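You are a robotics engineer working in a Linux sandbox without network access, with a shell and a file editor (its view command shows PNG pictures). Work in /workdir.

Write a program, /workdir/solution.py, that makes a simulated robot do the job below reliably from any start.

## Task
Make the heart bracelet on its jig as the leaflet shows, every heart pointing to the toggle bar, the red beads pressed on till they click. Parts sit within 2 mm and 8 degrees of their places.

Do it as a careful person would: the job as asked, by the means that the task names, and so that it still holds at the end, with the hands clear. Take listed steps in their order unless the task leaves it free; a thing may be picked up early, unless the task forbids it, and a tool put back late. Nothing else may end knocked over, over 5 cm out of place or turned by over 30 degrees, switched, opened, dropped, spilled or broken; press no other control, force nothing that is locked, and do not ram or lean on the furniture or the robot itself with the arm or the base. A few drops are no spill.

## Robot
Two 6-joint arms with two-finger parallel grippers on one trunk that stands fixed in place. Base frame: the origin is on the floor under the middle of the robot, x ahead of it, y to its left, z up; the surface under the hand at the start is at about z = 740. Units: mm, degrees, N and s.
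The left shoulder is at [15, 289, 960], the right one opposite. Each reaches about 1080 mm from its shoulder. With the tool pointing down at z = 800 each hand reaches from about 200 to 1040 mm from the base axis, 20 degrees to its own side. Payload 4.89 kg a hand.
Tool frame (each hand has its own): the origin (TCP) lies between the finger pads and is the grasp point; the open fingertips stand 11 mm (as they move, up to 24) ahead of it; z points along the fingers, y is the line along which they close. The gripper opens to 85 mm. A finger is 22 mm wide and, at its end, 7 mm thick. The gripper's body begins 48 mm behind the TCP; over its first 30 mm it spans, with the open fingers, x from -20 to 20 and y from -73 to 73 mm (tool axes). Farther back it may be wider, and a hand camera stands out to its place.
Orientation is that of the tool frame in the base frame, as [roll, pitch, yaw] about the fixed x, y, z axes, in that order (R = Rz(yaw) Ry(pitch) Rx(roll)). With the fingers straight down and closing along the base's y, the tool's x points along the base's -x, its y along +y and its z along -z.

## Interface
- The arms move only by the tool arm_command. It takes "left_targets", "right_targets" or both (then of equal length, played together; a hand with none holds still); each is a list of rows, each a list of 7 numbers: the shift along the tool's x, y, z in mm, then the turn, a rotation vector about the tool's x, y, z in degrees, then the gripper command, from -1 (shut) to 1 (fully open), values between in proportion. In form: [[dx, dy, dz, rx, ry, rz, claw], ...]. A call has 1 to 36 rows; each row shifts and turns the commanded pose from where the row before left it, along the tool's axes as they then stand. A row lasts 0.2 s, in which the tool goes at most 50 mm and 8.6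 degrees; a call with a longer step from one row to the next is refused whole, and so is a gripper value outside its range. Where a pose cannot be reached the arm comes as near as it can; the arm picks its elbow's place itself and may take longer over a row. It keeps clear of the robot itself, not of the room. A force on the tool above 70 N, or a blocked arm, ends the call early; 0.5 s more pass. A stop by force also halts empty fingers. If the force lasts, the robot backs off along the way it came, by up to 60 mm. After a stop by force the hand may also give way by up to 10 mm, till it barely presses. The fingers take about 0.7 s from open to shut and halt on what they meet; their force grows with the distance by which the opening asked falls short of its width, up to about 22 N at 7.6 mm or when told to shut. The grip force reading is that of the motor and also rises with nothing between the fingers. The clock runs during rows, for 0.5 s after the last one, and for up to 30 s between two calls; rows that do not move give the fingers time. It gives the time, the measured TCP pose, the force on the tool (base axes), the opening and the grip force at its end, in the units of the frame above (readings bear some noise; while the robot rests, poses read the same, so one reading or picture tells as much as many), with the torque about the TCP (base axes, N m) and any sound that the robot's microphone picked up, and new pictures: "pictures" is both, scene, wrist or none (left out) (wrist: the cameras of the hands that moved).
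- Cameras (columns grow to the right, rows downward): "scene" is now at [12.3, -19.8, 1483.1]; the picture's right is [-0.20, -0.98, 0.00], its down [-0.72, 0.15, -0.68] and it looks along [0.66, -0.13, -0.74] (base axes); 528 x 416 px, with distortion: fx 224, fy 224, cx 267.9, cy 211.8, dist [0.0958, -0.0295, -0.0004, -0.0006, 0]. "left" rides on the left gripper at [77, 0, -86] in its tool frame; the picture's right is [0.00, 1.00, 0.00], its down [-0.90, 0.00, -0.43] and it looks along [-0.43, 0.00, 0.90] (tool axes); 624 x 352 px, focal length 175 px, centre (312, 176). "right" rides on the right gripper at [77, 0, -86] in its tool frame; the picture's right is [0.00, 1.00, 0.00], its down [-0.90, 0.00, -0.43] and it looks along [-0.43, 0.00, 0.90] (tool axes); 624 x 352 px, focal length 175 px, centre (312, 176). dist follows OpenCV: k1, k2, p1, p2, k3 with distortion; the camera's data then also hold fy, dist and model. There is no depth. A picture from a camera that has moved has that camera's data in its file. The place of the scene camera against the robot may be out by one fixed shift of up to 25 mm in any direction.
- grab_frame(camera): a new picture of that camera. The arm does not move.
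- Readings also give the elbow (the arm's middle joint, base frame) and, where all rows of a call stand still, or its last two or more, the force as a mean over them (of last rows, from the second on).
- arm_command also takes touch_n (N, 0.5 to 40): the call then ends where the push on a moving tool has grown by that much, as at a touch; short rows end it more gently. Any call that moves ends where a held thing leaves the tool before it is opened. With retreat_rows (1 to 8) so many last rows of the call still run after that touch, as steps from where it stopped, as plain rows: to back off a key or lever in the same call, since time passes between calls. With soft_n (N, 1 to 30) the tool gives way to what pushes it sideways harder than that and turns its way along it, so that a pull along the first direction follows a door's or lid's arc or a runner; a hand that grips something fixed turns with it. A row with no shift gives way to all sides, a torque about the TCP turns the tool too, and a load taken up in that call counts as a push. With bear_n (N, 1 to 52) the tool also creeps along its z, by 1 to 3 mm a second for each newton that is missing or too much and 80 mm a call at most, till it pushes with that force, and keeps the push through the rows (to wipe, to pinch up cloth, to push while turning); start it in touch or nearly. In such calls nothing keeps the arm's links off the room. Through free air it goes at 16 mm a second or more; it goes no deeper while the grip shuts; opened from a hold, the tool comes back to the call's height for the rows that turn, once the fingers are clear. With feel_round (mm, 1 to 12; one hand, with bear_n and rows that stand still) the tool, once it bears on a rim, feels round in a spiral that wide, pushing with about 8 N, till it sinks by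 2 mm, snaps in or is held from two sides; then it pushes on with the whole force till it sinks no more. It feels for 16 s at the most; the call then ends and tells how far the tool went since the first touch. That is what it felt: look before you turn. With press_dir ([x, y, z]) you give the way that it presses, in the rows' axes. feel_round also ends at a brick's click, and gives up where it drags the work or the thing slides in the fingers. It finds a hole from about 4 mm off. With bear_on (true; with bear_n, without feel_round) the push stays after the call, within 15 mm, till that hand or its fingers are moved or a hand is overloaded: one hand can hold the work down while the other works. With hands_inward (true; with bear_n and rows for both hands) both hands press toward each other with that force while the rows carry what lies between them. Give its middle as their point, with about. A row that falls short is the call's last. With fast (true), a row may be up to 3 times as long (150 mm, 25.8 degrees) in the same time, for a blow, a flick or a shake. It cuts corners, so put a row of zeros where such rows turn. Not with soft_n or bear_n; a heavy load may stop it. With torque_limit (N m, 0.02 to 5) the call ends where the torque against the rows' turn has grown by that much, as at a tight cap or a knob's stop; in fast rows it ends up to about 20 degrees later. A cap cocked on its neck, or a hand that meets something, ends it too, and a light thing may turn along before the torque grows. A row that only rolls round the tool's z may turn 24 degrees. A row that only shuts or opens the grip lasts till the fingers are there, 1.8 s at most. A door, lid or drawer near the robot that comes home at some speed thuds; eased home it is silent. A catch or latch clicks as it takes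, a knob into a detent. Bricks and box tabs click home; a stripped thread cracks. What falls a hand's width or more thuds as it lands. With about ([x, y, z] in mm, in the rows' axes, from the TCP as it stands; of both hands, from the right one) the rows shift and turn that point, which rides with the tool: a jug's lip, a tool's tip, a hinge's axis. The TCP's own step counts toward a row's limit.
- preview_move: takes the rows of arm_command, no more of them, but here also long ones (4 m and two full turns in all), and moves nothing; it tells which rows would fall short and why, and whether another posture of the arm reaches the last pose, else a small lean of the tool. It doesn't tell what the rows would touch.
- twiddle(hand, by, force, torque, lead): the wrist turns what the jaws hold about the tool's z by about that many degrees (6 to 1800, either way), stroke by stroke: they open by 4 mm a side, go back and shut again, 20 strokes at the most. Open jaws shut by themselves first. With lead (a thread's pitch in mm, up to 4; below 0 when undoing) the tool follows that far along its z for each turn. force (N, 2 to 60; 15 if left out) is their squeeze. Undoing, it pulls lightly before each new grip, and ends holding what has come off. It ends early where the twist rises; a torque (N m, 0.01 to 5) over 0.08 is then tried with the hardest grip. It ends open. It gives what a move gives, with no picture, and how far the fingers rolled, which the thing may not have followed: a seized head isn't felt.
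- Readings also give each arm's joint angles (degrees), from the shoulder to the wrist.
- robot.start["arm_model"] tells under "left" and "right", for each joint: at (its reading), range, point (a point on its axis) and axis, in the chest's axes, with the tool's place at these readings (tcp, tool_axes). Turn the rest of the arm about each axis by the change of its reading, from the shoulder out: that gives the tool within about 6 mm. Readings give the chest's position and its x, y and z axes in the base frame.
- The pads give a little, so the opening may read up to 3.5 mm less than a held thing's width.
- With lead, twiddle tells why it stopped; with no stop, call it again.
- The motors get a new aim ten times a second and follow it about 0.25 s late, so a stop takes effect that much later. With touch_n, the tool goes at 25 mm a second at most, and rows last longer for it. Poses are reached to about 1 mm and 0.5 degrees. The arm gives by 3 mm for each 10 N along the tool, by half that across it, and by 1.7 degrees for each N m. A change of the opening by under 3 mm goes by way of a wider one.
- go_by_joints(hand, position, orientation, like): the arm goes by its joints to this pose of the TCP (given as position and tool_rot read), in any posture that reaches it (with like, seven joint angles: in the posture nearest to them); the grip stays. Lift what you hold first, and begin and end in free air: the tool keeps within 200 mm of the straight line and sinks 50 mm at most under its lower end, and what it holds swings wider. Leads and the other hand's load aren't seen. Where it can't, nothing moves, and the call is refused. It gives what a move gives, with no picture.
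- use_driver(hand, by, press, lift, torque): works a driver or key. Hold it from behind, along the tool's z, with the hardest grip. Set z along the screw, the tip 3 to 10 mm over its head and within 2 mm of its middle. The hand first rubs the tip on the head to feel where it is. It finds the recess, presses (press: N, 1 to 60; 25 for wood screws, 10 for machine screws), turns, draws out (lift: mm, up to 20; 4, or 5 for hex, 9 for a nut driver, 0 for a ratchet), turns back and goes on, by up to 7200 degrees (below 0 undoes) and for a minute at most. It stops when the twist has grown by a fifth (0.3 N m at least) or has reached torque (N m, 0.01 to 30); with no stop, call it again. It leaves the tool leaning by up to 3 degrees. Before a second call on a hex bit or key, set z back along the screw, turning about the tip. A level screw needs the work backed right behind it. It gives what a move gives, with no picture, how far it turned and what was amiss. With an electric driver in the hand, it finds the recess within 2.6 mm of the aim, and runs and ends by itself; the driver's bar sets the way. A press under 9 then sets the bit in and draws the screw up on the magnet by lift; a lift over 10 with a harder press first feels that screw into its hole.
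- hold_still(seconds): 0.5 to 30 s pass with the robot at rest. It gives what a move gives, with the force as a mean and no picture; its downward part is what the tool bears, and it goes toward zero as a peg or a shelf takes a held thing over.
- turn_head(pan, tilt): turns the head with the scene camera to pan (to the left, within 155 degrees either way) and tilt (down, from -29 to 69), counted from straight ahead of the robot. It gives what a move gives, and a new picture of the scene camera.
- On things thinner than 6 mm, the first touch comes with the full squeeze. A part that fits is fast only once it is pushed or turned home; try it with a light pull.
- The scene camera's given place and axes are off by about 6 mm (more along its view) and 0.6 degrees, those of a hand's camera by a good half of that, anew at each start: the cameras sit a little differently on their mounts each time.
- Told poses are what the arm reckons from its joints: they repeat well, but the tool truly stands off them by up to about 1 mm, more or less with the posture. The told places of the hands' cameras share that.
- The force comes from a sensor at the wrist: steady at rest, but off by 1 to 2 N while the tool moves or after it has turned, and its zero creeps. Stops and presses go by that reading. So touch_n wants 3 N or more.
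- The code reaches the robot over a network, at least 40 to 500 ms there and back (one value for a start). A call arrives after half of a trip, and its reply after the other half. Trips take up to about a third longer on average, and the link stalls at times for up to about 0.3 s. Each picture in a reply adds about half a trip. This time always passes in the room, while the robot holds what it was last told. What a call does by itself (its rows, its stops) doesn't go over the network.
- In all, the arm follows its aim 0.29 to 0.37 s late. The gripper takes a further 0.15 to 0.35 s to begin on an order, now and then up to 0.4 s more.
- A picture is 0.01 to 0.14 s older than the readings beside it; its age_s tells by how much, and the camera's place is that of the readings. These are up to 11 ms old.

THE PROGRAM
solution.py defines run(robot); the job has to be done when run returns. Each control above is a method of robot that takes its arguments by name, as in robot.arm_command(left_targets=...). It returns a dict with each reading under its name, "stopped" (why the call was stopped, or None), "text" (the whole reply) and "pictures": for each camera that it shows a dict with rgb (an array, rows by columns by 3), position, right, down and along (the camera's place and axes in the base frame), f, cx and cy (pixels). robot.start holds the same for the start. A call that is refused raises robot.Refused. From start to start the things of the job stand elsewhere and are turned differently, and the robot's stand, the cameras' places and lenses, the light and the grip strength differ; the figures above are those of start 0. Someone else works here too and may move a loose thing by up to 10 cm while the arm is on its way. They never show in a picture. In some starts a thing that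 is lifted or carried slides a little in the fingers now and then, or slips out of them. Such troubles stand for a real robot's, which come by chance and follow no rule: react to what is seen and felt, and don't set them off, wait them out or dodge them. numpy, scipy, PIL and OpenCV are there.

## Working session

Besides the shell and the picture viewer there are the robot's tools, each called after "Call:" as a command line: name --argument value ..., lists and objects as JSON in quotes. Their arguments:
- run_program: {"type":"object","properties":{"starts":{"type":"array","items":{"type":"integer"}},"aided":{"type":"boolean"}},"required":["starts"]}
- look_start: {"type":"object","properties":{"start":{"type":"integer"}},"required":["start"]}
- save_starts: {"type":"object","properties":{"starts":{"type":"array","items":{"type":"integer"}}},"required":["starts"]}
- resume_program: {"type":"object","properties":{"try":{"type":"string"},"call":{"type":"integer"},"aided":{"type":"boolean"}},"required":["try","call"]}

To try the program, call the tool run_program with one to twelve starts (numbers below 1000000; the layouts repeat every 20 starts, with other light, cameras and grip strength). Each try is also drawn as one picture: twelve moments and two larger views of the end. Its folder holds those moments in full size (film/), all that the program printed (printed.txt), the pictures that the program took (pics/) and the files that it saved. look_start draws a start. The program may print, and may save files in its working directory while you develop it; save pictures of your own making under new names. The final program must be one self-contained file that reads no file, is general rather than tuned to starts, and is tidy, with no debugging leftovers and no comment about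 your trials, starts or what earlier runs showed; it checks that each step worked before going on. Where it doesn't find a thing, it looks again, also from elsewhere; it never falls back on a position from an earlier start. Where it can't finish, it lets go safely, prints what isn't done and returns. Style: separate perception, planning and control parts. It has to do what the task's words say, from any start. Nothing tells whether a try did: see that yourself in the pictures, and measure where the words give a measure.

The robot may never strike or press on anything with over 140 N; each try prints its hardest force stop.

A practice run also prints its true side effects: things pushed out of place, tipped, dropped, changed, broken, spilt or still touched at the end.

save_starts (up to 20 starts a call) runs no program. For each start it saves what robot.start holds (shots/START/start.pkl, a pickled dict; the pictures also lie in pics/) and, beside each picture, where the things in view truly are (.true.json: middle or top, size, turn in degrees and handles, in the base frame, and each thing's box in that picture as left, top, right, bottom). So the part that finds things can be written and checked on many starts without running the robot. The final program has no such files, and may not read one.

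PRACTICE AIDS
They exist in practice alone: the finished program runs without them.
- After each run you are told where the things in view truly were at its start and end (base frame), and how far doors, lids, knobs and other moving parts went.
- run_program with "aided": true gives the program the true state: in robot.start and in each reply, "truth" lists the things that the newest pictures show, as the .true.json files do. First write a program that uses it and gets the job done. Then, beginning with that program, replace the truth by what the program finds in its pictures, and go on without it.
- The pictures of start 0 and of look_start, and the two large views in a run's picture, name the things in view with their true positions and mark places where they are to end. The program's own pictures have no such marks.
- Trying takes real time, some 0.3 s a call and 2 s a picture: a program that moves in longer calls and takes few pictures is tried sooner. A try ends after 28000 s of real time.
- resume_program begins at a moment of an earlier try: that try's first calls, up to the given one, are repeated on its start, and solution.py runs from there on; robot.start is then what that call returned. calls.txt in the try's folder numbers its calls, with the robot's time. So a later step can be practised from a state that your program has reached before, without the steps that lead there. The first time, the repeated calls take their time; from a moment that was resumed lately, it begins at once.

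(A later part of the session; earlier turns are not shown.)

```bash
cd /workdir; ls; ls src dev; wc -l src/*; cat dev/build.sh; cat src/p0_head.py
```

```text
dev
pics
runs
shots
solution.py
src
start0
dev:
a1.py
a2.py
a3.py
a4.py
a5.py
a6.py
a7.py
a8.py
ba1.py
base.py
build.sh
ds.py
e1.py
e2.py
e3.py
e4.py
e5.py
e6.py
e7.py
g1.py
lg.py
mont.py
sol.py
t1.py
t2.py
t3.py
t4.py
t5.py
t6.py
t7.py
t8.py
t9.py
v1.py

src:
p0_head.py
p1_perception.py
p2_planning.py
  169 src/p0_head.py
  427 src/p1_perception.py
  212 src/p2_planning.py
  808 total
#!/bin/bash
# build.sh [tail]  -> solution.py ; also dev/sol.py for offline imports
cd /workdir; cat src/p*.py > dev/sol.py; cp dev/sol.py /tmp/solution_new.py
if [ -n "$1" ]; then for t in "$@"; do [ "$t" != final ] && cat dev/$t >> /tmp/solution_new.py; done; cp /tmp/solution_new.py solution.py; fi
"""Make the heart bracelet on its jig, as the leaflet shows.

The file has four parts: what is known of the kit, perception, planning and control.
Lengths are in mm, angles in degrees, forces in N.
"""
from dataclasses import dataclass, field, replace
from functools import cache, cached_property, partial
from itertools import product

import cv2
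import numpy as np
from scipy.interpolate import CubicSpline
from scipy.ndimage import gaussian_filter1d, map_coordinates
from scipy.optimize import least_squares
from scipy.spatial.transform import Rotation

# ======================================================================================
# Geometry and the kit
# ======================================================================================

UP = np.array([0.0, 0.0, 1.0])
LEVEL = np.array([1.0, 1.0, 0.0])
TABLE_HEIGHT = 740.0


def turn(vector):
    """The rotation matrix of a rotation vector."""
    return Rotation.from_rotvec(np.asarray(vector, float), degrees=True).as_matrix()


def wrap(angle, period=360.0):
    return (angle + period / 2) % period - period / 2


def length(vector):
    return np.linalg.norm(vector, axis=-1)


def unit(vector):
    return vector / length(vector)[..., None]


class Pose:
    """A rigid placement. Calling it takes points from its own frame to the outer one."""

    def __init__(self, position=(0, 0, 0), axes=None, yaw=0.0):
        self.position = np.array(position, float)
        self.axes = turn(UP * yaw) if axes is None else axes

    def __call__(self, points):
        return np.asarray(points, float) @ self.axes.T + self.position

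    def __matmul__(self, other):
        return Pose(self(other.position), self.axes @ other.axes)

    def local(self, points):
        return (np.asarray(points, float) - self.position) @ self.axes

    def inverse(self):
        return Pose(self.local((0, 0, 0)), self.axes.T)

    def shifted(self, shift):
        return Pose(self.position + shift, self.axes)

    @property
    def yaw(self):
        return np.degrees(np.arctan2(self.axes[1, 0], self.axes[0, 0]))

    @property
    def tilt(self):
        return np.degrees(np.arccos(np.clip(self.axes[2, 2], -1, 1)))


def strand(points, radius, z=0.0):
    """Balls (x, y, z, radius) strung along a smooth curve through points of a level plane."""
    points = np.asarray(points, float)
    way = np.r_[0, np.cumsum(length(np.diff(points, axis=0)))]
    xy = CubicSpline(way, points)(np.linspace(0, way[-1], int(way[-1] / 0.9) + 2))
    return np.c_[xy, np.full(len(xy), z), np.full(len(xy), radius)]


def hoop(x, span, radius, z=0.0):
    """Balls on a level circle of radius `span` round (x, 0)."""
    angles = np.linspace(0, 2 * np.pi, 2 * int(np.pi * span / 0.9) + 2, endpoint=False)
    return np.array([(x + span * np.cos(a), span * np.sin(a), z, radius) for a in angles])


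@dataclass(frozen=True, eq=False)
class Shape:
    """A kind of part, as a union of balls."""
    name: str
    balls: np.ndarray
    rest: float                 # height of its origin over the surface that it rests on
    eyelets: tuple = ()         # x of each eyelet; parts without any are round about their z

    @property
    def is_link(self):
        return bool(self.eyelets)

    @property
    def extent(self):
        return (length(self.balls[:, :3]) + self.balls[:, 3]).max()


WIRE = 1.1
HALF_HEART = np.array([(-12.6, 0.2), (-8.7, 4.5), (-4.7, 8.3), (-0.3, 11.5), (3.3, 13.0), (6.5, 13.4),
                       (9.8, 12.6), (12.3, 10.2), (13.3, 7.0), (12.5, 3.8), (10.3, 1.7), (7.3, 1.2),
                       (4.3, 1.3), (2.0, 2.6), (1.1, 5.0), (2.1, 7.5), (4.6, 8.5), (6.7, 7.7), (7.2, 5.7)])
HEART = Shape("heart", np.vstack([strand(HALF_HEART, WIRE), strand(HALF_HEART * (1, -1), WIRE),
                                  hoop(16, 3.6, WIRE), hoop(-16, 3.6, WIRE)]), WIRE, (16.0, -16.0))
RING = Shape("toggle ring", np.vstack([hoop(-4.1, 7.9, WIRE), hoop(9, 3.6, WIRE)]), WIRE, (9.0,))
BAR = Shape("toggle bar", np.vstack([hoop(7, 3.6, WIRE), strand([(3.4, 0), (-9, 0)], 1.3),
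                                     strand([(-9.5, -10.9), (-9.5, 10.9)], WIRE),
                                     strand([(-11.1, -10.9), (-11.1, 10.9)], WIRE)]), WIRE, (7.0,))
STUD = Shape("stud", np.vstack([hoop(0, 4, 1), hoop(0, 2.3, 1),
                                [(0, 0, z, 2) for z in np.arange(1.0, 9.1)], [(0, 0, 10.8, 1.2)]]), 1.0)
BEAD = Shape("bead", hoop(0, 1, 5), 5.0)

# The jig's frame has its origin on top of the rail between the middle pockets;
# its y runs along the rail to the end where the toggle ring goes.
POCKETS = (80.0, 48.0, 16.0, -16.0, -48.0, -80.0)
POCKET_DEPTH, POCKET_RADIUS = 2.0, 5.0
PLATE_HALF = np.array([35.0, 115.0])
TABLE_Z, BOARD_Z, HOLDER_Z, PLATE_Z = -39.0, -30.0, -18.0, -16.0
BOARD_MIDDLE, BOARD_HALF = np.array([10.0, 0.0]), np.array([150.0, 390.0])
BLOCKS = np.array(                               # middle x, y, half size x, y, top
    [(*BOARD_MIDDLE, *BOARD_HALF, BOARD_Z), (0, 0, *PLATE_HALF, PLATE_Z), (0, 0, 8, 103, 0),
     (0, 95, 7, 8, 2), (0, -95, 7, 8, 2), (280, 0, 97, 210, 230),               # end steps, leaflet
     (-55, -250, 8, 105, HOLDER_Z), (25, -250, 8, 105, HOLDER_Z),               # rails of studs and beads
     (-55, 135, 15, 5, HOLDER_Z), (-55, 315, 14, 5, HOLDER_Z)]                  # stands of the links
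    + [(x, y, 22, 5.5, HOLDER_Z) for x, y in ((25, 165), (25, 225), (25, 285), (-55, 195), (-55, 255))])


def ground(points, margin=0.0):
    """The height of the bare kit under points of the jig's frame; `margin` widens every block."""
    points = np.asarray(points, float)[..., None, :2]
    inside = (np.abs(points - BLOCKS[:, :2]) <= BLOCKS[:, 2:4] + margin).all(-1)
    return np.where(inside, BLOCKS[:, 4], TABLE_Z).max(-1)


@dataclass(eq=False)
class Part:
    shape: Shape
    colour: str
    pose: Pose
    score: float = 1.0

    @property
    def name(self):
        return f"{self.colour} {self.shape.name}"

    @property
    def balls(self):
        return np.c_[self.pose(self.shape.balls[:, :3]), self.shape.balls[:, 3]]

    def placed(self, pose):
        return replace(self, pose=pose)


# The leaflet's steps, with each part's place in the jig's frame. A heart's point is at its -x.
LEAFLET = (
    [Part(STUD, "gold", Pose((0, y, STUD.rest - POCKET_DEPTH))) for y in POCKETS]
    + [Part(HEART, colour, Pose((0, y, WIRE), yaw=90)) for colour, y in (("gold", 64), ("silver", 0), ("gold", -64))]
    + [Part(HEART, "copper", Pose((0, y, 3 * WIRE), yaw=90)) for y in (32, -32)]
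    + [Part(RING, "gold", Pose((0, POCKETS[0] + RING.eyelets[0], 3 * WIRE), yaw=-90)),
       Part(BAR, "gold", Pose((0, POCKETS[-1] - BAR.eyelets[0], 3 * WIRE), yaw=90))]
    + [Part(BEAD, "red", Pose((0, y, 4 * WIRE + BEAD.rest))) for y in POCKETS])
```

```bash
cd /workdir; cat src/p1_perception.py
```

```text
# ======================================================================================
# Perception
# ======================================================================================

# Colours as (log red/green, log blue/green), grey being (0, 0).
BOARD_TINT = np.array([-0.13, 0.20])
METAL_TINTS = {"silver": (0.0, -0.03), "gold": (0.17, -0.44), "copper": (0.38, -0.26)}
CLEAR_ROWS = 182            # the gripper never shows above this row of a hand camera's picture
POCKET_SEEN_AT = -1.6       # the height at which a pocket's light floor seems to lie
SHINE = 0.5                 # metal shows by its lit upper side, so it seems this much higher than it is


def told_pose(picture):
    axes = np.stack([picture[name] for name in ("right", "down", "along")], 1)
    return Pose(picture["position"], Rotation.from_matrix(axes).as_matrix())


class View:
    """A picture with its camera's pose and the colour maps that the finders work on."""

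    def __init__(self, picture, pose):
        self.picture, self.pose = picture, pose
        self.focal = np.array([picture["f"], picture.get("fy", picture["f"])], float)
        self.centre = np.array([picture["cx"], picture["cy"]]) - 0.5
        self.radial = picture.get("dist", (0, 0))[:2]
        self.rgb = picture["rgb"]

    def project(self, points):
        seen = self.pose.local(points)
        flat = seen[..., :2] / np.maximum(seen[..., 2:], 1.0)
        square = np.minimum((flat ** 2).sum(-1, keepdims=True), 3.0)
        return self.centre + self.focal * flat * (1 + self.radial[0] * square + self.radial[1] * square ** 2)

    def rays(self, pixels):
        flat = (pixels - self.centre) / self.focal
        return unit(np.c_[flat, np.ones(len(flat))] @ self.pose.axes.T)

    def shows(self, points, rows=CLEAR_ROWS):
        pixels = self.project(points)
        return ((pixels > 1) & (pixels < (self.rgb.shape[1] - 2, rows))).all(-1)

    def sample(self, image, points):
        pixels = self.project(points)
        return map_coordinates(image, [pixels[..., 1], pixels[..., 0]], order=3, mode="nearest")

    def from_above(self, image, frame, half, step):
        """The image laid out on the xy plane of `frame` (rows along x), and the points that it shows."""
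        x, y = (np.arange(-round(h / step), round(h / step) + 1) * step for h in half)
        points = frame(np.stack([*np.meshgrid(x, y, indexing="ij"), np.zeros((len(x), len(y)))], -1))
        pixels = self.project(points).astype(np.float32)
        return cv2.remap(image, pixels[..., 0], pixels[..., 1], cv2.INTER_LINEAR), points

    @cached_property
    def logs(self):
        return np.log(self.rgb.astype(np.float32) + 8)

    @cached_property
    def cast(self):
        """The colour cast of the picture, judged by the blue of the board."""
        tints = cv2.blur(self.logs[..., ::2] - self.logs[..., 1:2], (7, 7))[:CLEAR_ROWS:3, ::3].reshape(-1, 2)
        low, high = np.percentile(tints[:, 1], (72, 92))
        return np.median(tints[(tints[:, 1] >= low) & (tints[:, 1] <= high)], axis=0) - BOARD_TINT

    @cached_property
    def tint(self):
        return (self.logs[..., ::2] - self.logs[..., 1:2] - self.cast).astype(np.float32)

    @cached_property
    def blue(self):
        return np.clip((self.tint[..., 1] - self.tint[..., 0]) / 0.3, 0, 1)

    @cached_property
    def red(self):
        return np.clip((self.tint[..., 0] - 0.3) / 0.6, 0, 1) * np.clip(self.tint[..., 1] / 0.15 + 2, 0, 1)

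    @cached_property
    def warm(self):
        """Gold and copper."""
        return np.clip((self.tint[..., 0] - self.tint[..., 1] - 0.08) / 0.6, 0, 1) * (1 - self.red)

    @cached_property
    def wire(self):
        """Thin and bright, or warm."""
        disc = cv2.getStructuringElement(cv2.MORPH_ELLIPSE, (9, 9))
        ridge = cv2.morphologyEx(self.logs[..., 0], cv2.MORPH_TOPHAT, disc)
        return np.clip(np.clip(ridge - 0.1, 0, 1) + 0.6 * self.warm, 0, 1) * (1 - self.red)

    def map_of(self, shape):
        return self.wire if shape.is_link else self.warm if shape is STUD else self.red


def match_turned(image, draw, angles):
    """For each place in the image the best match of a centred pattern, and the angle of that match."""
    best, turned = np.full(image.shape, -1.0), np.zeros(image.shape)
    for angle in angles:
        pattern = draw(angle).astype(np.float32)
        pad = len(pattern) // 2
        match = cv2.matchTemplate(np.pad(image, pad), pattern, cv2.TM_CCOEFF_NORMED)
        turned[match > best] = angle
        best = np.maximum(best, match)
    return best, turned


def square_grid(reach, step, angle):
    """A square grid round the origin, in the axes of a thing that is turned by `angle`."""
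    line = np.arange(-round(reach / step), round(reach / step) + 1) * step
    return np.stack(np.meshgrid(line, line, indexing="ij"), -1) @ turn(UP * angle)[:2, :2]


def find_rectangle(image, points, half, rim, step, angles):
    """The rectangle that stands out most from a rim round it: its pose and the contrast, up to 1."""
    best = (None, 0.0)
    for angle in angles:
        beyond = (np.abs(square_grid(length(half) + 1.5 * rim, step, angle)) - half).max(-1)
        inner, outer = beyond <= 0, (beyond > 0) & (beyond <= rim)
        kernel = (inner / inner.sum() - outer / outer.sum()).astype(np.float32)
        contrast = cv2.filter2D(image, -1, kernel, borderType=cv2.BORDER_CONSTANT)
        if contrast.max() > best[1]:
            best = Pose(points[np.unravel_index(contrast.argmax(), contrast.shape)], yaw=angle), contrast.max()
    return best


def find_board(view):
    """The jig's rough pose from the blue board in the head camera's picture, or None."""
    blue = cv2.blur(view.logs[..., 2] - view.logs[..., 1], (3, 3))
    blue = np.clip((blue - np.median(blue) - 0.1) / 0.1, 0, 1)
    table = Pose((650, 0, TABLE_HEIGHT + BOARD_Z - TABLE_Z))
    image, points = view.from_above(blue, table, (550, 1000), 10)
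    board, contrast = find_rectangle(image, points, BOARD_HALF, 50, 10, range(-90, 90, 5))
    return board @ Pose((*-BOARD_MIDDLE, -BOARD_Z)) if contrast > 0.3 else None


def find_plate(view, near):
    """The jig's pose from its metal plate on the blue board, seen from well above, or None."""
    image, points = view.from_above(view.blue, near @ Pose(UP * PLATE_Z), (200, 300), 2)
    image = np.where(view.shows(points), 0.5 - image, 0).astype(np.float32)
    plate, contrast = find_rectangle(image, points, PLATE_HALF, 14, 2, near.yaw + np.arange(-40, 41, 2))
    return fit_plate(view, plate @ Pose(-UP * PLATE_Z), search=12) if contrast > 0.55 else None


def fit_plate(view, jig, search=4.0):
    """The jig's pose from those upper edges of its plate that face away from the camera, or None."""
    eye = jig.local(view.pose.position)
    spots, outward = [], []
    for axis, sign in product((0, 1), (-1, 1)):
        if sign * eye[axis] < PLATE_HALF[axis]:
            for along in np.arange(-PLATE_HALF[1 - axis] + 5, PLATE_HALF[1 - axis] - 4, 2.0):
                spots.append((*np.roll((sign * PLATE_HALF[axis], along), axis), PLATE_Z))
                outward.append(sign * np.eye(3)[axis])
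    spots, outward = np.array(spots), np.array(outward)
    design = np.c_[outward[:, :2], np.cross(spots, outward)[:, 2] * np.radians(1)]
    metal = view.logs[..., 0] - 0.5 * view.blue
    for reach in (search, 2.5):
        steps = np.arange(-reach, reach, 0.1)
        profiles = view.sample(metal, jig(spots[:, None] + outward[:, None] * steps[:, None]))
        fall = -gaussian_filter1d(profiles, 6, axis=1, order=1, mode="nearest") * 10
        usable = (fall.max(1) > 0.12) & view.shows(jig(spots), len(view.rgb) - 2)
        if usable.sum() < 30:
            return None
        rows, offsets = design[usable], steps[fall.argmax(1)][usable]
        change = np.zeros(3)
        for scale in (3.0, 1.0, 0.3):
            change = least_squares(lambda c: np.r_[rows @ c - offsets, 0.05 * c], change, loss="cauchy", f_scale=scale).x
        jig = jig @ Pose((*change[:2], 0), yaw=change[2])
    agreeing = np.abs(rows @ change - offsets) < 0.5
    return jig if agreeing.sum() >= 30 else None


def find_pocket(view, guess, search):
    """The pixel at the middle of the empty pocket near a point, or None."""
    grey = view.rgb.astype(np.float32).mean(2)
    image, points = view.from_above(grey, Pose(guess), (search + 7, search + 7), 0.25)
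    pattern = (length(square_grid(7, 0.25, 0)) < POCKET_RADIUS).astype(np.float32)
    match = cv2.matchTemplate(image, pattern, cv2.TM_CCOEFF_NORMED)
    if match.max() < 0.75:
        return None
    middle = points[tuple(np.array(np.unravel_index(match.argmax(), match.shape)) + len(pattern) // 2)]
    angles = np.linspace(0, 2 * np.pi, 32, endpoint=False)
    spokes = np.c_[np.cos(angles), np.sin(angles), 0 * angles]
    radii = np.arange(POCKET_RADIUS - 2, POCKET_RADIUS + 2, 0.1)
    ellipse = np.c_[spokes[:, :2], np.ones(32), np.cos(2 * angles), np.sin(2 * angles)]
    for _ in range(2):
        star = middle + spokes[:, None] * radii[:, None]
        if not view.shows(star, len(grey) - 2).all():
            return None
        fall = -gaussian_filter1d(view.sample(grey, star), 2.5, axis=1, order=1, mode="nearest")
        weight = np.clip(fall - 0.5 * fall.max(1, keepdims=True), 0, None)
        rim = (weight * radii).sum(1) / (weight.sum(1) + 1e-9)
        terms = np.linalg.lstsq(ellipse, rim, rcond=None)[0]
        middle = middle + (*terms[:2], 0)
    return view.project(middle) if np.std(ellipse @ terms - rim) < 0.2 else None


def calibrate(views, rough):
    """A hand camera's error, as a pose, and the jig's pose from pictures of the empty pockets, or None.

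    The height of `rough` is taken as given.
    """
    pockets = np.array([(0, y, POCKET_SEEN_AT) for y in POCKETS])
    spread = np.array([4, 4, 4, 0.35, 0.35, 0.35, 30, 30, 0.1, 10])

    def unpack(state):
        error = Pose(state[:3], turn(state[3:6]))
        jig = rough @ Pose((*state[6:8], 0), turn((state[8], 0, state[9])))
        return error, jig, [View(view.picture, view.pose @ error) for view in views]

    def misses(state):
        _, jig, corrected = unpack(state)
        seen = [view.project(jig(pockets)) for view in corrected]
        return np.array([seen[shot][pocket] - pixel for (shot, pocket), pixel in found.items()])

    state, found = np.zeros(10), {}
    for shot in range(len(views)):
        _, jig, corrected = unpack(state)
        for pocket, guess in enumerate(jig(pockets)):
            pixel = find_pocket(corrected[shot], guess, search=13)
            if pixel is not None:
                found[shot, pocket] = pixel
        if found:
            state = least_squares(lambda s: np.r_[misses(s).ravel() / 0.15, s / spread], state, loss="soft_l1").x
    if len(found) < 3 * len(views) or np.median(length(misses(state))) > 0.4:
        return None
    return unpack(state)[:2]


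def lit(part):
    """The balls of a part where they seem to be."""
    return part.balls + (0, 0, 0 if part.shape is BEAD else SHINE, 0)


def silhouette(view, balls, margin):
    """The pixels in and round a shape's outline.

    For each: its ray, how far that passes from the shape, the nearest ball and the way from the ray to it.
    """
    middles = view.project(balls[:, :3])
    pad = 1.5 * (balls[:, 3].max() + margin) * view.focal[0] / view.pose.local(balls[0, :3])[2]
    low = np.maximum(middles.min(0) - pad, 0).astype(int)
    high = np.minimum(middles.max(0) + pad, view.rgb.shape[1::-1]).astype(int)
    pixels = np.stack(np.meshgrid(np.arange(low[0], high[0]), np.arange(low[1], high[1])), -1).reshape(-1, 2)
    rays, centres = view.rays(pixels), balls[:, :3] - view.pose.position
    along = rays @ centres.T
    gaps = np.sqrt(np.maximum((centres ** 2).sum(1) - along ** 2, 1e-9)) - balls[:, 3]
    near = gaps.min(1, initial=np.inf) < margin
    pixels, rays, along, gaps = pixels[near], rays[near], along[near], gaps[near]
    nearest, each = gaps.argmin(1), np.arange(len(gaps))
    across = centres[nearest] - rays * along[each, nearest][:, None]
    return pixels, rays, gaps[each, nearest], balls[nearest, :3], across / (length(across)[:, None] + 1e-9)


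FLAT = (10, 10, 0, 0, 0, 30)            # how freely a fit may shift along and turn about x, y, z
UPRIGHT = (10, 10, 10, 0, 0, 30)
FREE = (10, 10, 10, 15, 15, 30)


def fit_part(views, part, freedom, blurs=(1.2, 0.6, 0.0, 0.0), hidden=None):
    """Move a part till its outline lies best on the pictures. Its score tells how well, up to 1.

    `hidden(view, pixels, rays)` marks pixels in which something else may be in the way.
    """
    pose, freedom, score = part.pose, np.array(freedom, float), 0.0
    for blur in blurs:
        images = [view.map_of(part.shape) for view in views]
        images = [cv2.GaussianBlur(image, (0, 0), blur) for image in images] if blur else images
        for _ in range(3):
            slopes, errors, matches = [], [], []
            for view, image in zip(views, images):
                soft = 0.6 * np.hypot(0.8, blur) * length(pose.position - view.pose.position) / view.focal[0]
                pixels, rays, gaps, balls, ways = silhouette(view, lit(part.placed(pose)), 1.6 + 2 * soft)
                shown = ~hidden(view, pixels, rays) if hidden else pixels[:, 1] < CLEAR_ROWS
                if shown.sum() < 30:
                    continue
                pixels, gaps, balls, ways = pixels[shown], gaps[shown], balls[shown], ways[shown]
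                cover, seen = 1 / (1 + np.exp(gaps / soft)), image[pixels[:, 1], pixels[:, 0]]
                gain, floor = np.polyfit(cover, seen, 1)
                matches.append((gain * cover.std() / (seen.std() + 0.02), len(seen)))
                if gain < 0.05:
                    continue
                error = (seen - floor) / gain - cover
                trust = 1 / np.sqrt(1 + (error / 0.35) ** 2)
                motion = np.c_[ways, np.cross(balls - pose.position, ways) * np.radians(1)]
                slopes.append((-cover * (1 - cover) / soft * trust)[:, None] * motion * freedom)
                errors.append(error * trust)
            if not slopes:
                return replace(part, score=0.0)
            slopes, errors = np.vstack(slopes), np.concatenate(errors)
            step = freedom * np.linalg.solve(slopes.T @ slopes + 2 * np.eye(6), slopes.T @ errors)
            pose = Pose(pose.position + step[:3], turn(step[3:]) @ pose.axes)
            score = np.average([match for match, _ in matches], weights=[count for _, count in matches])
    return replace(part, pose=pose, score=score)


def colour_of(view, part):
    """The colour of a part, freed from that of the ground which the blur mixes in."""
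    if not part.shape.is_link:
        return "red" if part.shape is BEAD else "gold"
    pixels, _, gaps, _, _ = silhouette(view, lit(part), 2.5)
    rgb = view.rgb[pixels[:, 1], pixels[:, 0]].astype(float)
    wire = gaps < -0.2
    if wire.sum() < 10:
        return ""
    wire &= rgb[:, 0] >= np.median(rgb[wire, 0])
    own, around = np.median(rgb[wire], axis=0), np.median(rgb[gaps > 1.2], axis=0)
    logs = np.log(np.maximum(own + 0.25 * (own - around), 0) + 8)
    tint = logs[::2] - logs[1] - view.cast
    return min(METAL_TINTS, key=lambda name: length(METAL_TINTS[name] - tint))


def on_ground(view, point, shape):
    """Where a part that is seen in line with a point would rest on the kit."""
    eye = view.pose.position
    for level in (0.0, PLATE_Z, HOLDER_Z, BOARD_Z, TABLE_Z):
        spot = eye + (point - eye) * (level + shape.rest - eye[2]) / (point[2] - eye[2])
        if ground(spot) >= level:
            return spot


@cache
def pattern_of(shape, angle):
    grid = square_grid(shape.extent + 3, 1.0, angle)
    gaps = (length(grid[..., None, :] - shape.balls[:, :2]) - shape.balls[:, 3]).min(-1)
    return 1 / (1 + np.exp(gaps / 0.7))


def hunches(view, shape, middle, half):
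    """Poses at which a picture looks somewhat like a shape, in a level window round a point."""
    image, points = view.from_above(view.map_of(shape), Pose(middle), half, 1.0)
    beyond = (np.abs(points[..., :2] - BOARD_MIDDLE) - BOARD_HALF).max(-1)
    image = image * view.shows(points) * (beyond < (40 if shape is BEAD else 5))
    grain = 0.08 * (np.indices(image.shape).sum(0) % 2)                 # keeps blank ground from matching
    angles = range(0, 360, 8) if shape.is_link else [0]
    match, angle = match_turned((image + grain).astype(np.float32), partial(pattern_of, shape), angles)
    peaks = map(tuple, np.argwhere((match > 0.4) & (match == cv2.dilate(match, np.ones((9, 9))))))
    peaks = sorted(peaks, key=lambda peak: -match[peak])[:10 if shape.is_link else 25]
    return [Pose(on_ground(view, points[peak], shape), yaw=angle[peak]) for peak in peaks]


def explains(view, part, other):
    """Whether a part covers most of another in the picture, so that the other is but a piece of it."""
    if other.shape is BEAD and part.shape is not BEAD:
        return False
    own, others = view.project(part.balls[:, :3]), view.project(other.balls[:, :3])
    return np.mean(length(others[:, None] - own).min(1) < (3.5 if other.shape.is_link else 6.0)) > 0.65


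def spot_parts(view, middle, half, seated):
    """The loose parts that one picture shows in a window round a point of the board."""
    levels = [HOLDER_Z - 3] + [0.0] * bool((np.abs(middle[:2]) < np.add(half, PLATE_HALF)).all())
    found = []
    for shapes in ((HEART,), (BAR, RING), (BEAD,), (STUD,)):
        guesses = [Part(shape, "", pose) for shape, level in product(shapes, levels)
                   for pose in hunches(view, shape, (*middle[:2], level), half)]
        fits = [fit_part([view], guess, FLAT, blurs=(1.2, 0.5)) for guess in guesses
                if not any(explains(view, other, guess) for other in seated + found)]
        for part in sorted(fits, key=lambda fit: -fit.score):
            if part.score > 0.5 and not any(explains(view, other, part) for other in seated + found):
                found.append(replace(part, colour=colour_of(view, part)))
    return found


def examine(views, guess):
    """A part's pose in space from pictures taken side by side; set level if it rests on a level."""
    def refit(pose, freedom, **options):
        return fit_part(views, guess.placed(pose), freedom, **options)

    start = refit(guess.pose, UPRIGHT, blurs=(2.0, 1.2))
    free = refit(start.pose, FREE)
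    if free.score < (0.7 if guess.shape.is_link else 0.85):
        tip = 25 if guess.shape.is_link else 100
        leans = [turn(turn(UP * yaw)[:, 0] * tip) for yaw in range(0, 360, 45)]
        tries = [refit(Pose(start.pose.position, lean @ start.pose.axes), FREE, blurs=(1.2, 0.6)) for lean in leans]
        other = refit(max(tries, key=lambda fit: fit.score).pose, FREE, blurs=(0.6, 0.0))
        free = other if other.score > free.score + 0.02 else free
    if free.pose.tilt > (6 if guess.shape.is_link else 11) and guess.shape is not BEAD:
        return free
    level = refit(Pose(free.pose.position, yaw=free.pose.yaw), UPRIGHT, blurs=(0.0,))
    x, y, z = level.pose.position
    floors = np.array([TABLE_Z, BOARD_Z, HOLDER_Z, PLATE_Z, 0.0])
    if guess.shape is STUD:
        floors = np.r_[floors, HOLDER_Z - POCKET_DEPTH, -POCKET_DEPTH]
    rests = floors + guess.shape.rest
    rest = rests[np.abs(rests - z).argmin()]
    if abs(rest - z) < 1.2:
        level = refit(Pose((x, y, rest), level.pose.axes), FLAT, blurs=(0.0,))
    return level


def fit_held(view, part, tool, opening):
    """The pose of a level part between the fingers, at the height at which it is believed to be."""
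    def behind_fingers(view, pixels, rays):
        reach = (part.pose.position[2] - view.pose.position[2]) / rays[:, 2:]
        return np.abs(tool.local(view.pose.position + rays * reach)[:, 1]) > opening / 2 - 0.3

    return fit_part([view], part, FLAT, hidden=behind_fingers)


def jig_error(view, seated):
    """Where the jig is in its own supposed frame, from its empty pockets and the seated parts, or None."""
    pairs = []
    for part in uncovered(seated):
        if view.shows(part.pose.position):
            fit = fit_part([view], part, FLAT)
            pairs += [(part.pose.position, fit.pose.position)] * bool(fit.score > 0.55)
    for y in POCKETS[sum(part.shape is STUD for part in seated):]:
        pocket = np.array([0, y, POCKET_SEEN_AT])
        pixel = find_pocket(view, pocket, search=4)
        if pixel is not None:
            ray = view.rays(pixel[None])[0]
            pairs.append((pocket, view.pose.position + ray * (pocket[2] - view.pose.position[2]) / ray[2]))
    if len(pairs) < 3:
        return None
    supposed, seen = np.array(pairs).transpose(1, 0, 2)

    def misses(state):
        return (Pose((*state[:2], 0), yaw=state[2])(supposed) - seen)[:, :2].ravel()

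    state = least_squares(misses, np.zeros(3), loss="cauchy", f_scale=0.4).x
    return Pose((*state[:2], 0), yaw=state[2]) if np.median(np.abs(misses(state))) < 0.5 else None


def uncovered(seated):
    """The seated parts without the studs that have something on them."""
    covers = [part.pose((x, 0, 0)) for part in seated for x in part.shape.eyelets]
    return [part for part in seated if part.shape is not STUD
            or all(length((cover - part.pose.position)[:2]) > 5 for cover in covers)]
```

```bash
cd /workdir; cat src/p2_planning.py
```

```text
# ======================================================================================
# Planning (in the jig's frame)
# ======================================================================================

PAD_HALF, FINGER_THICKNESS = 11.0, 7.5
TRAVEL_Z = 21.0                 # the fingertips travel at this height, over everything on the board
EYE_Z = 136.0                   # the camera's height for a close look
SURVEY_Z = 175.0                # and for a search
SURVEY_HALF = (85.0, 135.0)     # the window that one picture of a search covers
NEAR_LANE, FAR_LANE = -95.0, 78.0   # strips of bare board along which parts are carried
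POST_TOP = 11.0


def tool_axes(yaw, lean=0.0):
    """Fingers down and closing along y at yaw 0; a lean above 0 points them away from the camera's side."""
    return turn(UP * yaw) @ turn((0, -lean, 0)) @ np.diag([-1.0, 1.0, -1.0])


def yaw_and_lean(tool):
    closing, along = tool.axes[:, 1], tool.axes[:, 2]
    yaw = np.degrees(np.arctan2(-closing[0], closing[1]))
    return np.array([yaw, np.degrees(np.arctan2(along @ turn(UP * yaw)[:, 0], -along[2]))])


def tip_ahead(opening):
    """How far the fingertips stand ahead of the TCP."""
    return np.sqrt(57.5 ** 2 - (opening / 2 - 5.5) ** 2) - 33.5


def raised(tool, tips_z=TRAVEL_Z):
    """The tool moved straight up or down till its lowest fingertip corner is at a height."""
    lowest = tool([(x, 0, tip_ahead(11)) for x in (-PAD_HALF, PAD_HALF)])[:, 2].min()
    return tool.shifted(UP * (tips_z - lowest))


class Reach:
    """Tells from the arm's model which tool poses (base frame) it reaches with its elbow still bent."""

    def __init__(self, start, side):
        model = start["arm_model"][side]
        points, axes = np.array(model["point"]), np.array(model["axis"])

        def off_axis(point, joint):
            return length(np.cross(point - points[joint], axes[joint]))

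        self.shoulder = np.array(start["chest position"]) + points[0] @ np.array(start["chest axes"])
        self.span = off_axis(points[3], 1) + off_axis(points[4], 3) - 16
        self.wrist = off_axis(points[6], 4) ** 2 - off_axis(points[6], 5) ** 2
        self.wrist = np.sqrt(max(self.wrist, 0))
        self.hand = off_axis(np.array(model["tcp"]), 5)

    def spare(self, tool):
        """How much farther the arm could stretch; below 0 if the pose is out of its reach."""
        out = tool((0, 0, -self.hand)) - self.shoulder
        if abs(wrap(yaw_and_lean(tool)[0] - np.degrees(np.arctan2(out[1], out[0])))) > 160:
            return -1.0
        link = unit(np.cross(tool.axes[:, 2], np.cross(UP, out)))
        return self.span - length(out - self.wrist * link)


def grid_of(*lines):
    return np.array(list(product(*lines)), float)


def hand_points(width, opening):
    """Points (tool frame) on the hand while its fingers go from one opening to the other."""
    tip, back = tip_ahead(width), opening / 2 + FINGER_THICKNESS
    sweep = np.linspace(width / 2, back, 7)
    half = np.vstack([grid_of(np.linspace(-PAD_HALF, PAD_HALF, 12), sweep, [tip]),
                      grid_of([-PAD_HALF, PAD_HALF], sweep, tip - np.array([5, 10, 20, 35])),
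                      grid_of([-13, 0, 13], back + np.array([4, 8, 12]), [tip - 17, tip - 35]),
                      grid_of([-20, 20], range(0, 74, 18), [-48, -78]),
                      grid_of([-50, 50], [0, 25, 45], [-110, -160, -210]),
                      grid_of([60, 100], [0, 25], [-70])])
    return np.vstack([half, half * (1, -1, 1)])


def clearance(tool, width, opening, others):
    """How high the hand stands over the kit and the other parts, at its closest."""
    points = tool(hand_points(width, opening))
    gap = (points[:, 2] - ground(points, margin=0.7)).min()
    for part in others:
        if length(points - part.pose.position).min() < part.shape.extent + 15:
            balls = part.balls
            over = length(points[:, None, :2] - balls[:, :2]) < balls[:, 3] + 1.2
            gap = np.where(over, points[:, 2:] - balls[:, 2] - balls[:, 3] - 0.5, np.inf).min(initial=gap)
    return gap


@dataclass
class Grip:
    tool: Pose
    width: float                # of the part between the pads
    opening: float              # of the fingers on their way in and out
    bite: float                 # how far the fingertips reach past the part
    skew: float                 # how far the two contacts are from lying opposite, as a slope
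    on_floor: bool              # whether the fingertips must come down on the ground first


def is_upright(part):
    return part.pose.tilt < 1


def grip_on(part, yaw, lean, offset, gap, others):
    """The grip with the part `offset` off the pads' middle and `gap` spare on each side, or None."""
    balls, bite = part.balls, 2.2
    if part.shape is STUD:
        standing = part.pose.tilt < 50
        balls, bite = (balls[np.isin(STUD.balls[:, 2], (7, 8, 9))], 3.7) if standing else (balls, 3.0)
    axes = tool_axes(yaw, lean)
    local = balls[:, :3] @ axes
    sides = [sign * local[:, 1] + balls[:, 3] for sign in (1, -1)]
    contacts = np.array([local[side > side.max() - 0.15].mean(0) for side in sides])
    width = sides[0].max() + sides[1].max()
    skew = abs(contacts[0, 0] - contacts[1, 0]) / width
    if np.abs(contacts[:, 0] - contacts[:, 0].mean() + offset).max() > PAD_HALF - 2.5:
        return None
    middle = (contacts[:, 0].mean() - offset, (sides[0].max() - sides[1].max()) / 2,
              contacts[:, 2].max() + bite - tip_ahead(width))
    tool = Pose(axes @ middle, axes)
    room = clearance(tool, width, width + 2 * gap, others)
    lift = max(0.0, -room)
    bite -= lift * np.cos(np.radians(lean))
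    return Grip(tool.shifted(UP * lift), width, width + 2 * gap, bite, skew, room < 0.8) if bite > 0.75 else None


def tool_at_goal(part, goal, tool):
    """Where the tool must be for the part that it holds to be at its goal."""
    if part.shape.is_link:
        return goal.pose @ part.pose.inverse() @ tool
    return tool.shifted(goal.pose.position - part.pose.position)


def by_nearness(arms, point):
    return sorted(arms, key=lambda arm: length(arm.jig(point) - arm.reach.shoulder))


def plan_direct(part, goal, arms, others):
    """An arm and a grip with which the part can go straight to its goal, or None."""
    if not is_upright(part):
        return None
    if part.shape.is_link:
        yaws = sorted([wrap(part.pose.yaw), wrap(part.pose.yaw + 180)], key=abs)
    else:
        yaws = sorted(range(-90, 91, 15), key=abs)
    offsets = {STUD: (6, 0, -6, 8, -8), BEAD: (3, 0, -3, 7, -7)}.get(part.shape, (0, 4, -4, 7, -7))
    for lean, gap, arm in product((0, 8, -8, 15, -15), (4.5, 2.5), by_nearness(arms, part.pose.position)):
        for yaw, offset in product(yaws, offsets):
            if not arm.reaches(Pose(part.pose.position + UP * 22, tool_axes(yaw, lean)), margin=-15):
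                continue
            grip = grip_on(part, yaw, lean, offset, gap, others)
            if grip and grip.skew < 0.1:
                at_goal = tool_at_goal(part, goal, grip.tool)
                if (all(arm.reaches(pose) for tool in (grip.tool, at_goal) for pose in (tool, raised(tool)))
                        and clearance(at_goal, grip.width, grip.opening, others) > 0.3):
                    return arm, grip
    return None


def plan_any_grip(part, arms, others):
    """An arm and the surest grip with which the part can be lifted at all, or None."""
    for lean, arm in product((0, 12, 24, -12), by_nearness(arms, part.pose.position)):
        best = (np.inf, None)
        for yaw, gap, offset in product(range(-120, 121, 5), (4.5, 2.0), (0, 4, -4, 8, -8)):
            grip = grip_on(part, yaw, lean, offset, gap, others)
            if grip and grip.skew < 0.3 and arm.reaches(grip.tool) and arm.reaches(raised(grip.tool)):
                doubt = 10 * grip.skew - min(grip.bite, 2) + abs(offset) / 12 - gap / 8 + abs(yaw) / 400
                best = min(best, (doubt, grip), key=lambda option: option[0])
        if best[1]:
            return arm, best[1]
    return None


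def free_spot(others):
    """A clear place on the board in front of the jig, where a part can be put down."""
    spots = [np.array([NEAR_LANE, y, BOARD_Z]) for y in (0, 45, -45, 90, -90, 135, -135)]
    return max(spots, key=lambda spot: min([60] + [length((part.pose.position - spot)[:2]) - part.shape.extent
                                                   for part in others]))


def carry_route(arm, part, start, end):
    """Tool poses at travel height from over a part to beside its goal, along a strip of bare board."""
    for lane in (FAR_LANE, NEAR_LANE):
        route = [raised(start)] + [raised(Pose((lane, *tool.position[1:]), tool.axes)) for tool in (start, end)]
        if lane == NEAR_LANE or part.shape.is_link and start.position[0] > 10 and all(map(arm.reaches, route)):
            return route


def viewpoint(arm, point, eye_z, aside=0.0):
    """A tool pose from which the arm's camera has a clear view of a point, or None."""
    for lean in (0, 10, 20, 30):
        back = (eye_z - point[2]) * np.tan(np.radians(7 + lean))
        axes = tool_axes(0, lean)
        tool = Pose((point[0] - back, point[1] + aside, eye_z) - axes @ arm.mount.position, axes)
        if arm.reaches(tool):
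            return tool
    return None


def search_points(near):
    """The middles of windows that together cover the board, the nearest to a point first."""
    points = grid_of((-15, -80, 85), (0, -250, 250, -125, 125, -330, 330), [HOLDER_Z])
    return sorted(points, key=lambda point: length((point - near)[:2] * (1.5, 1)))


def sits_at(part, goal):
    """Whether a part is at its goal, with room to spare within the job's tolerance."""
    shift = part.pose.position - goal.pose.position
    askew = abs(wrap(part.pose.yaw - goal.pose.yaw)) if part.shape.is_link else 0
    return is_upright(part) and length(shift[:2]) < 1.6 and abs(shift[2]) < 1.5 and askew < 6.5
```

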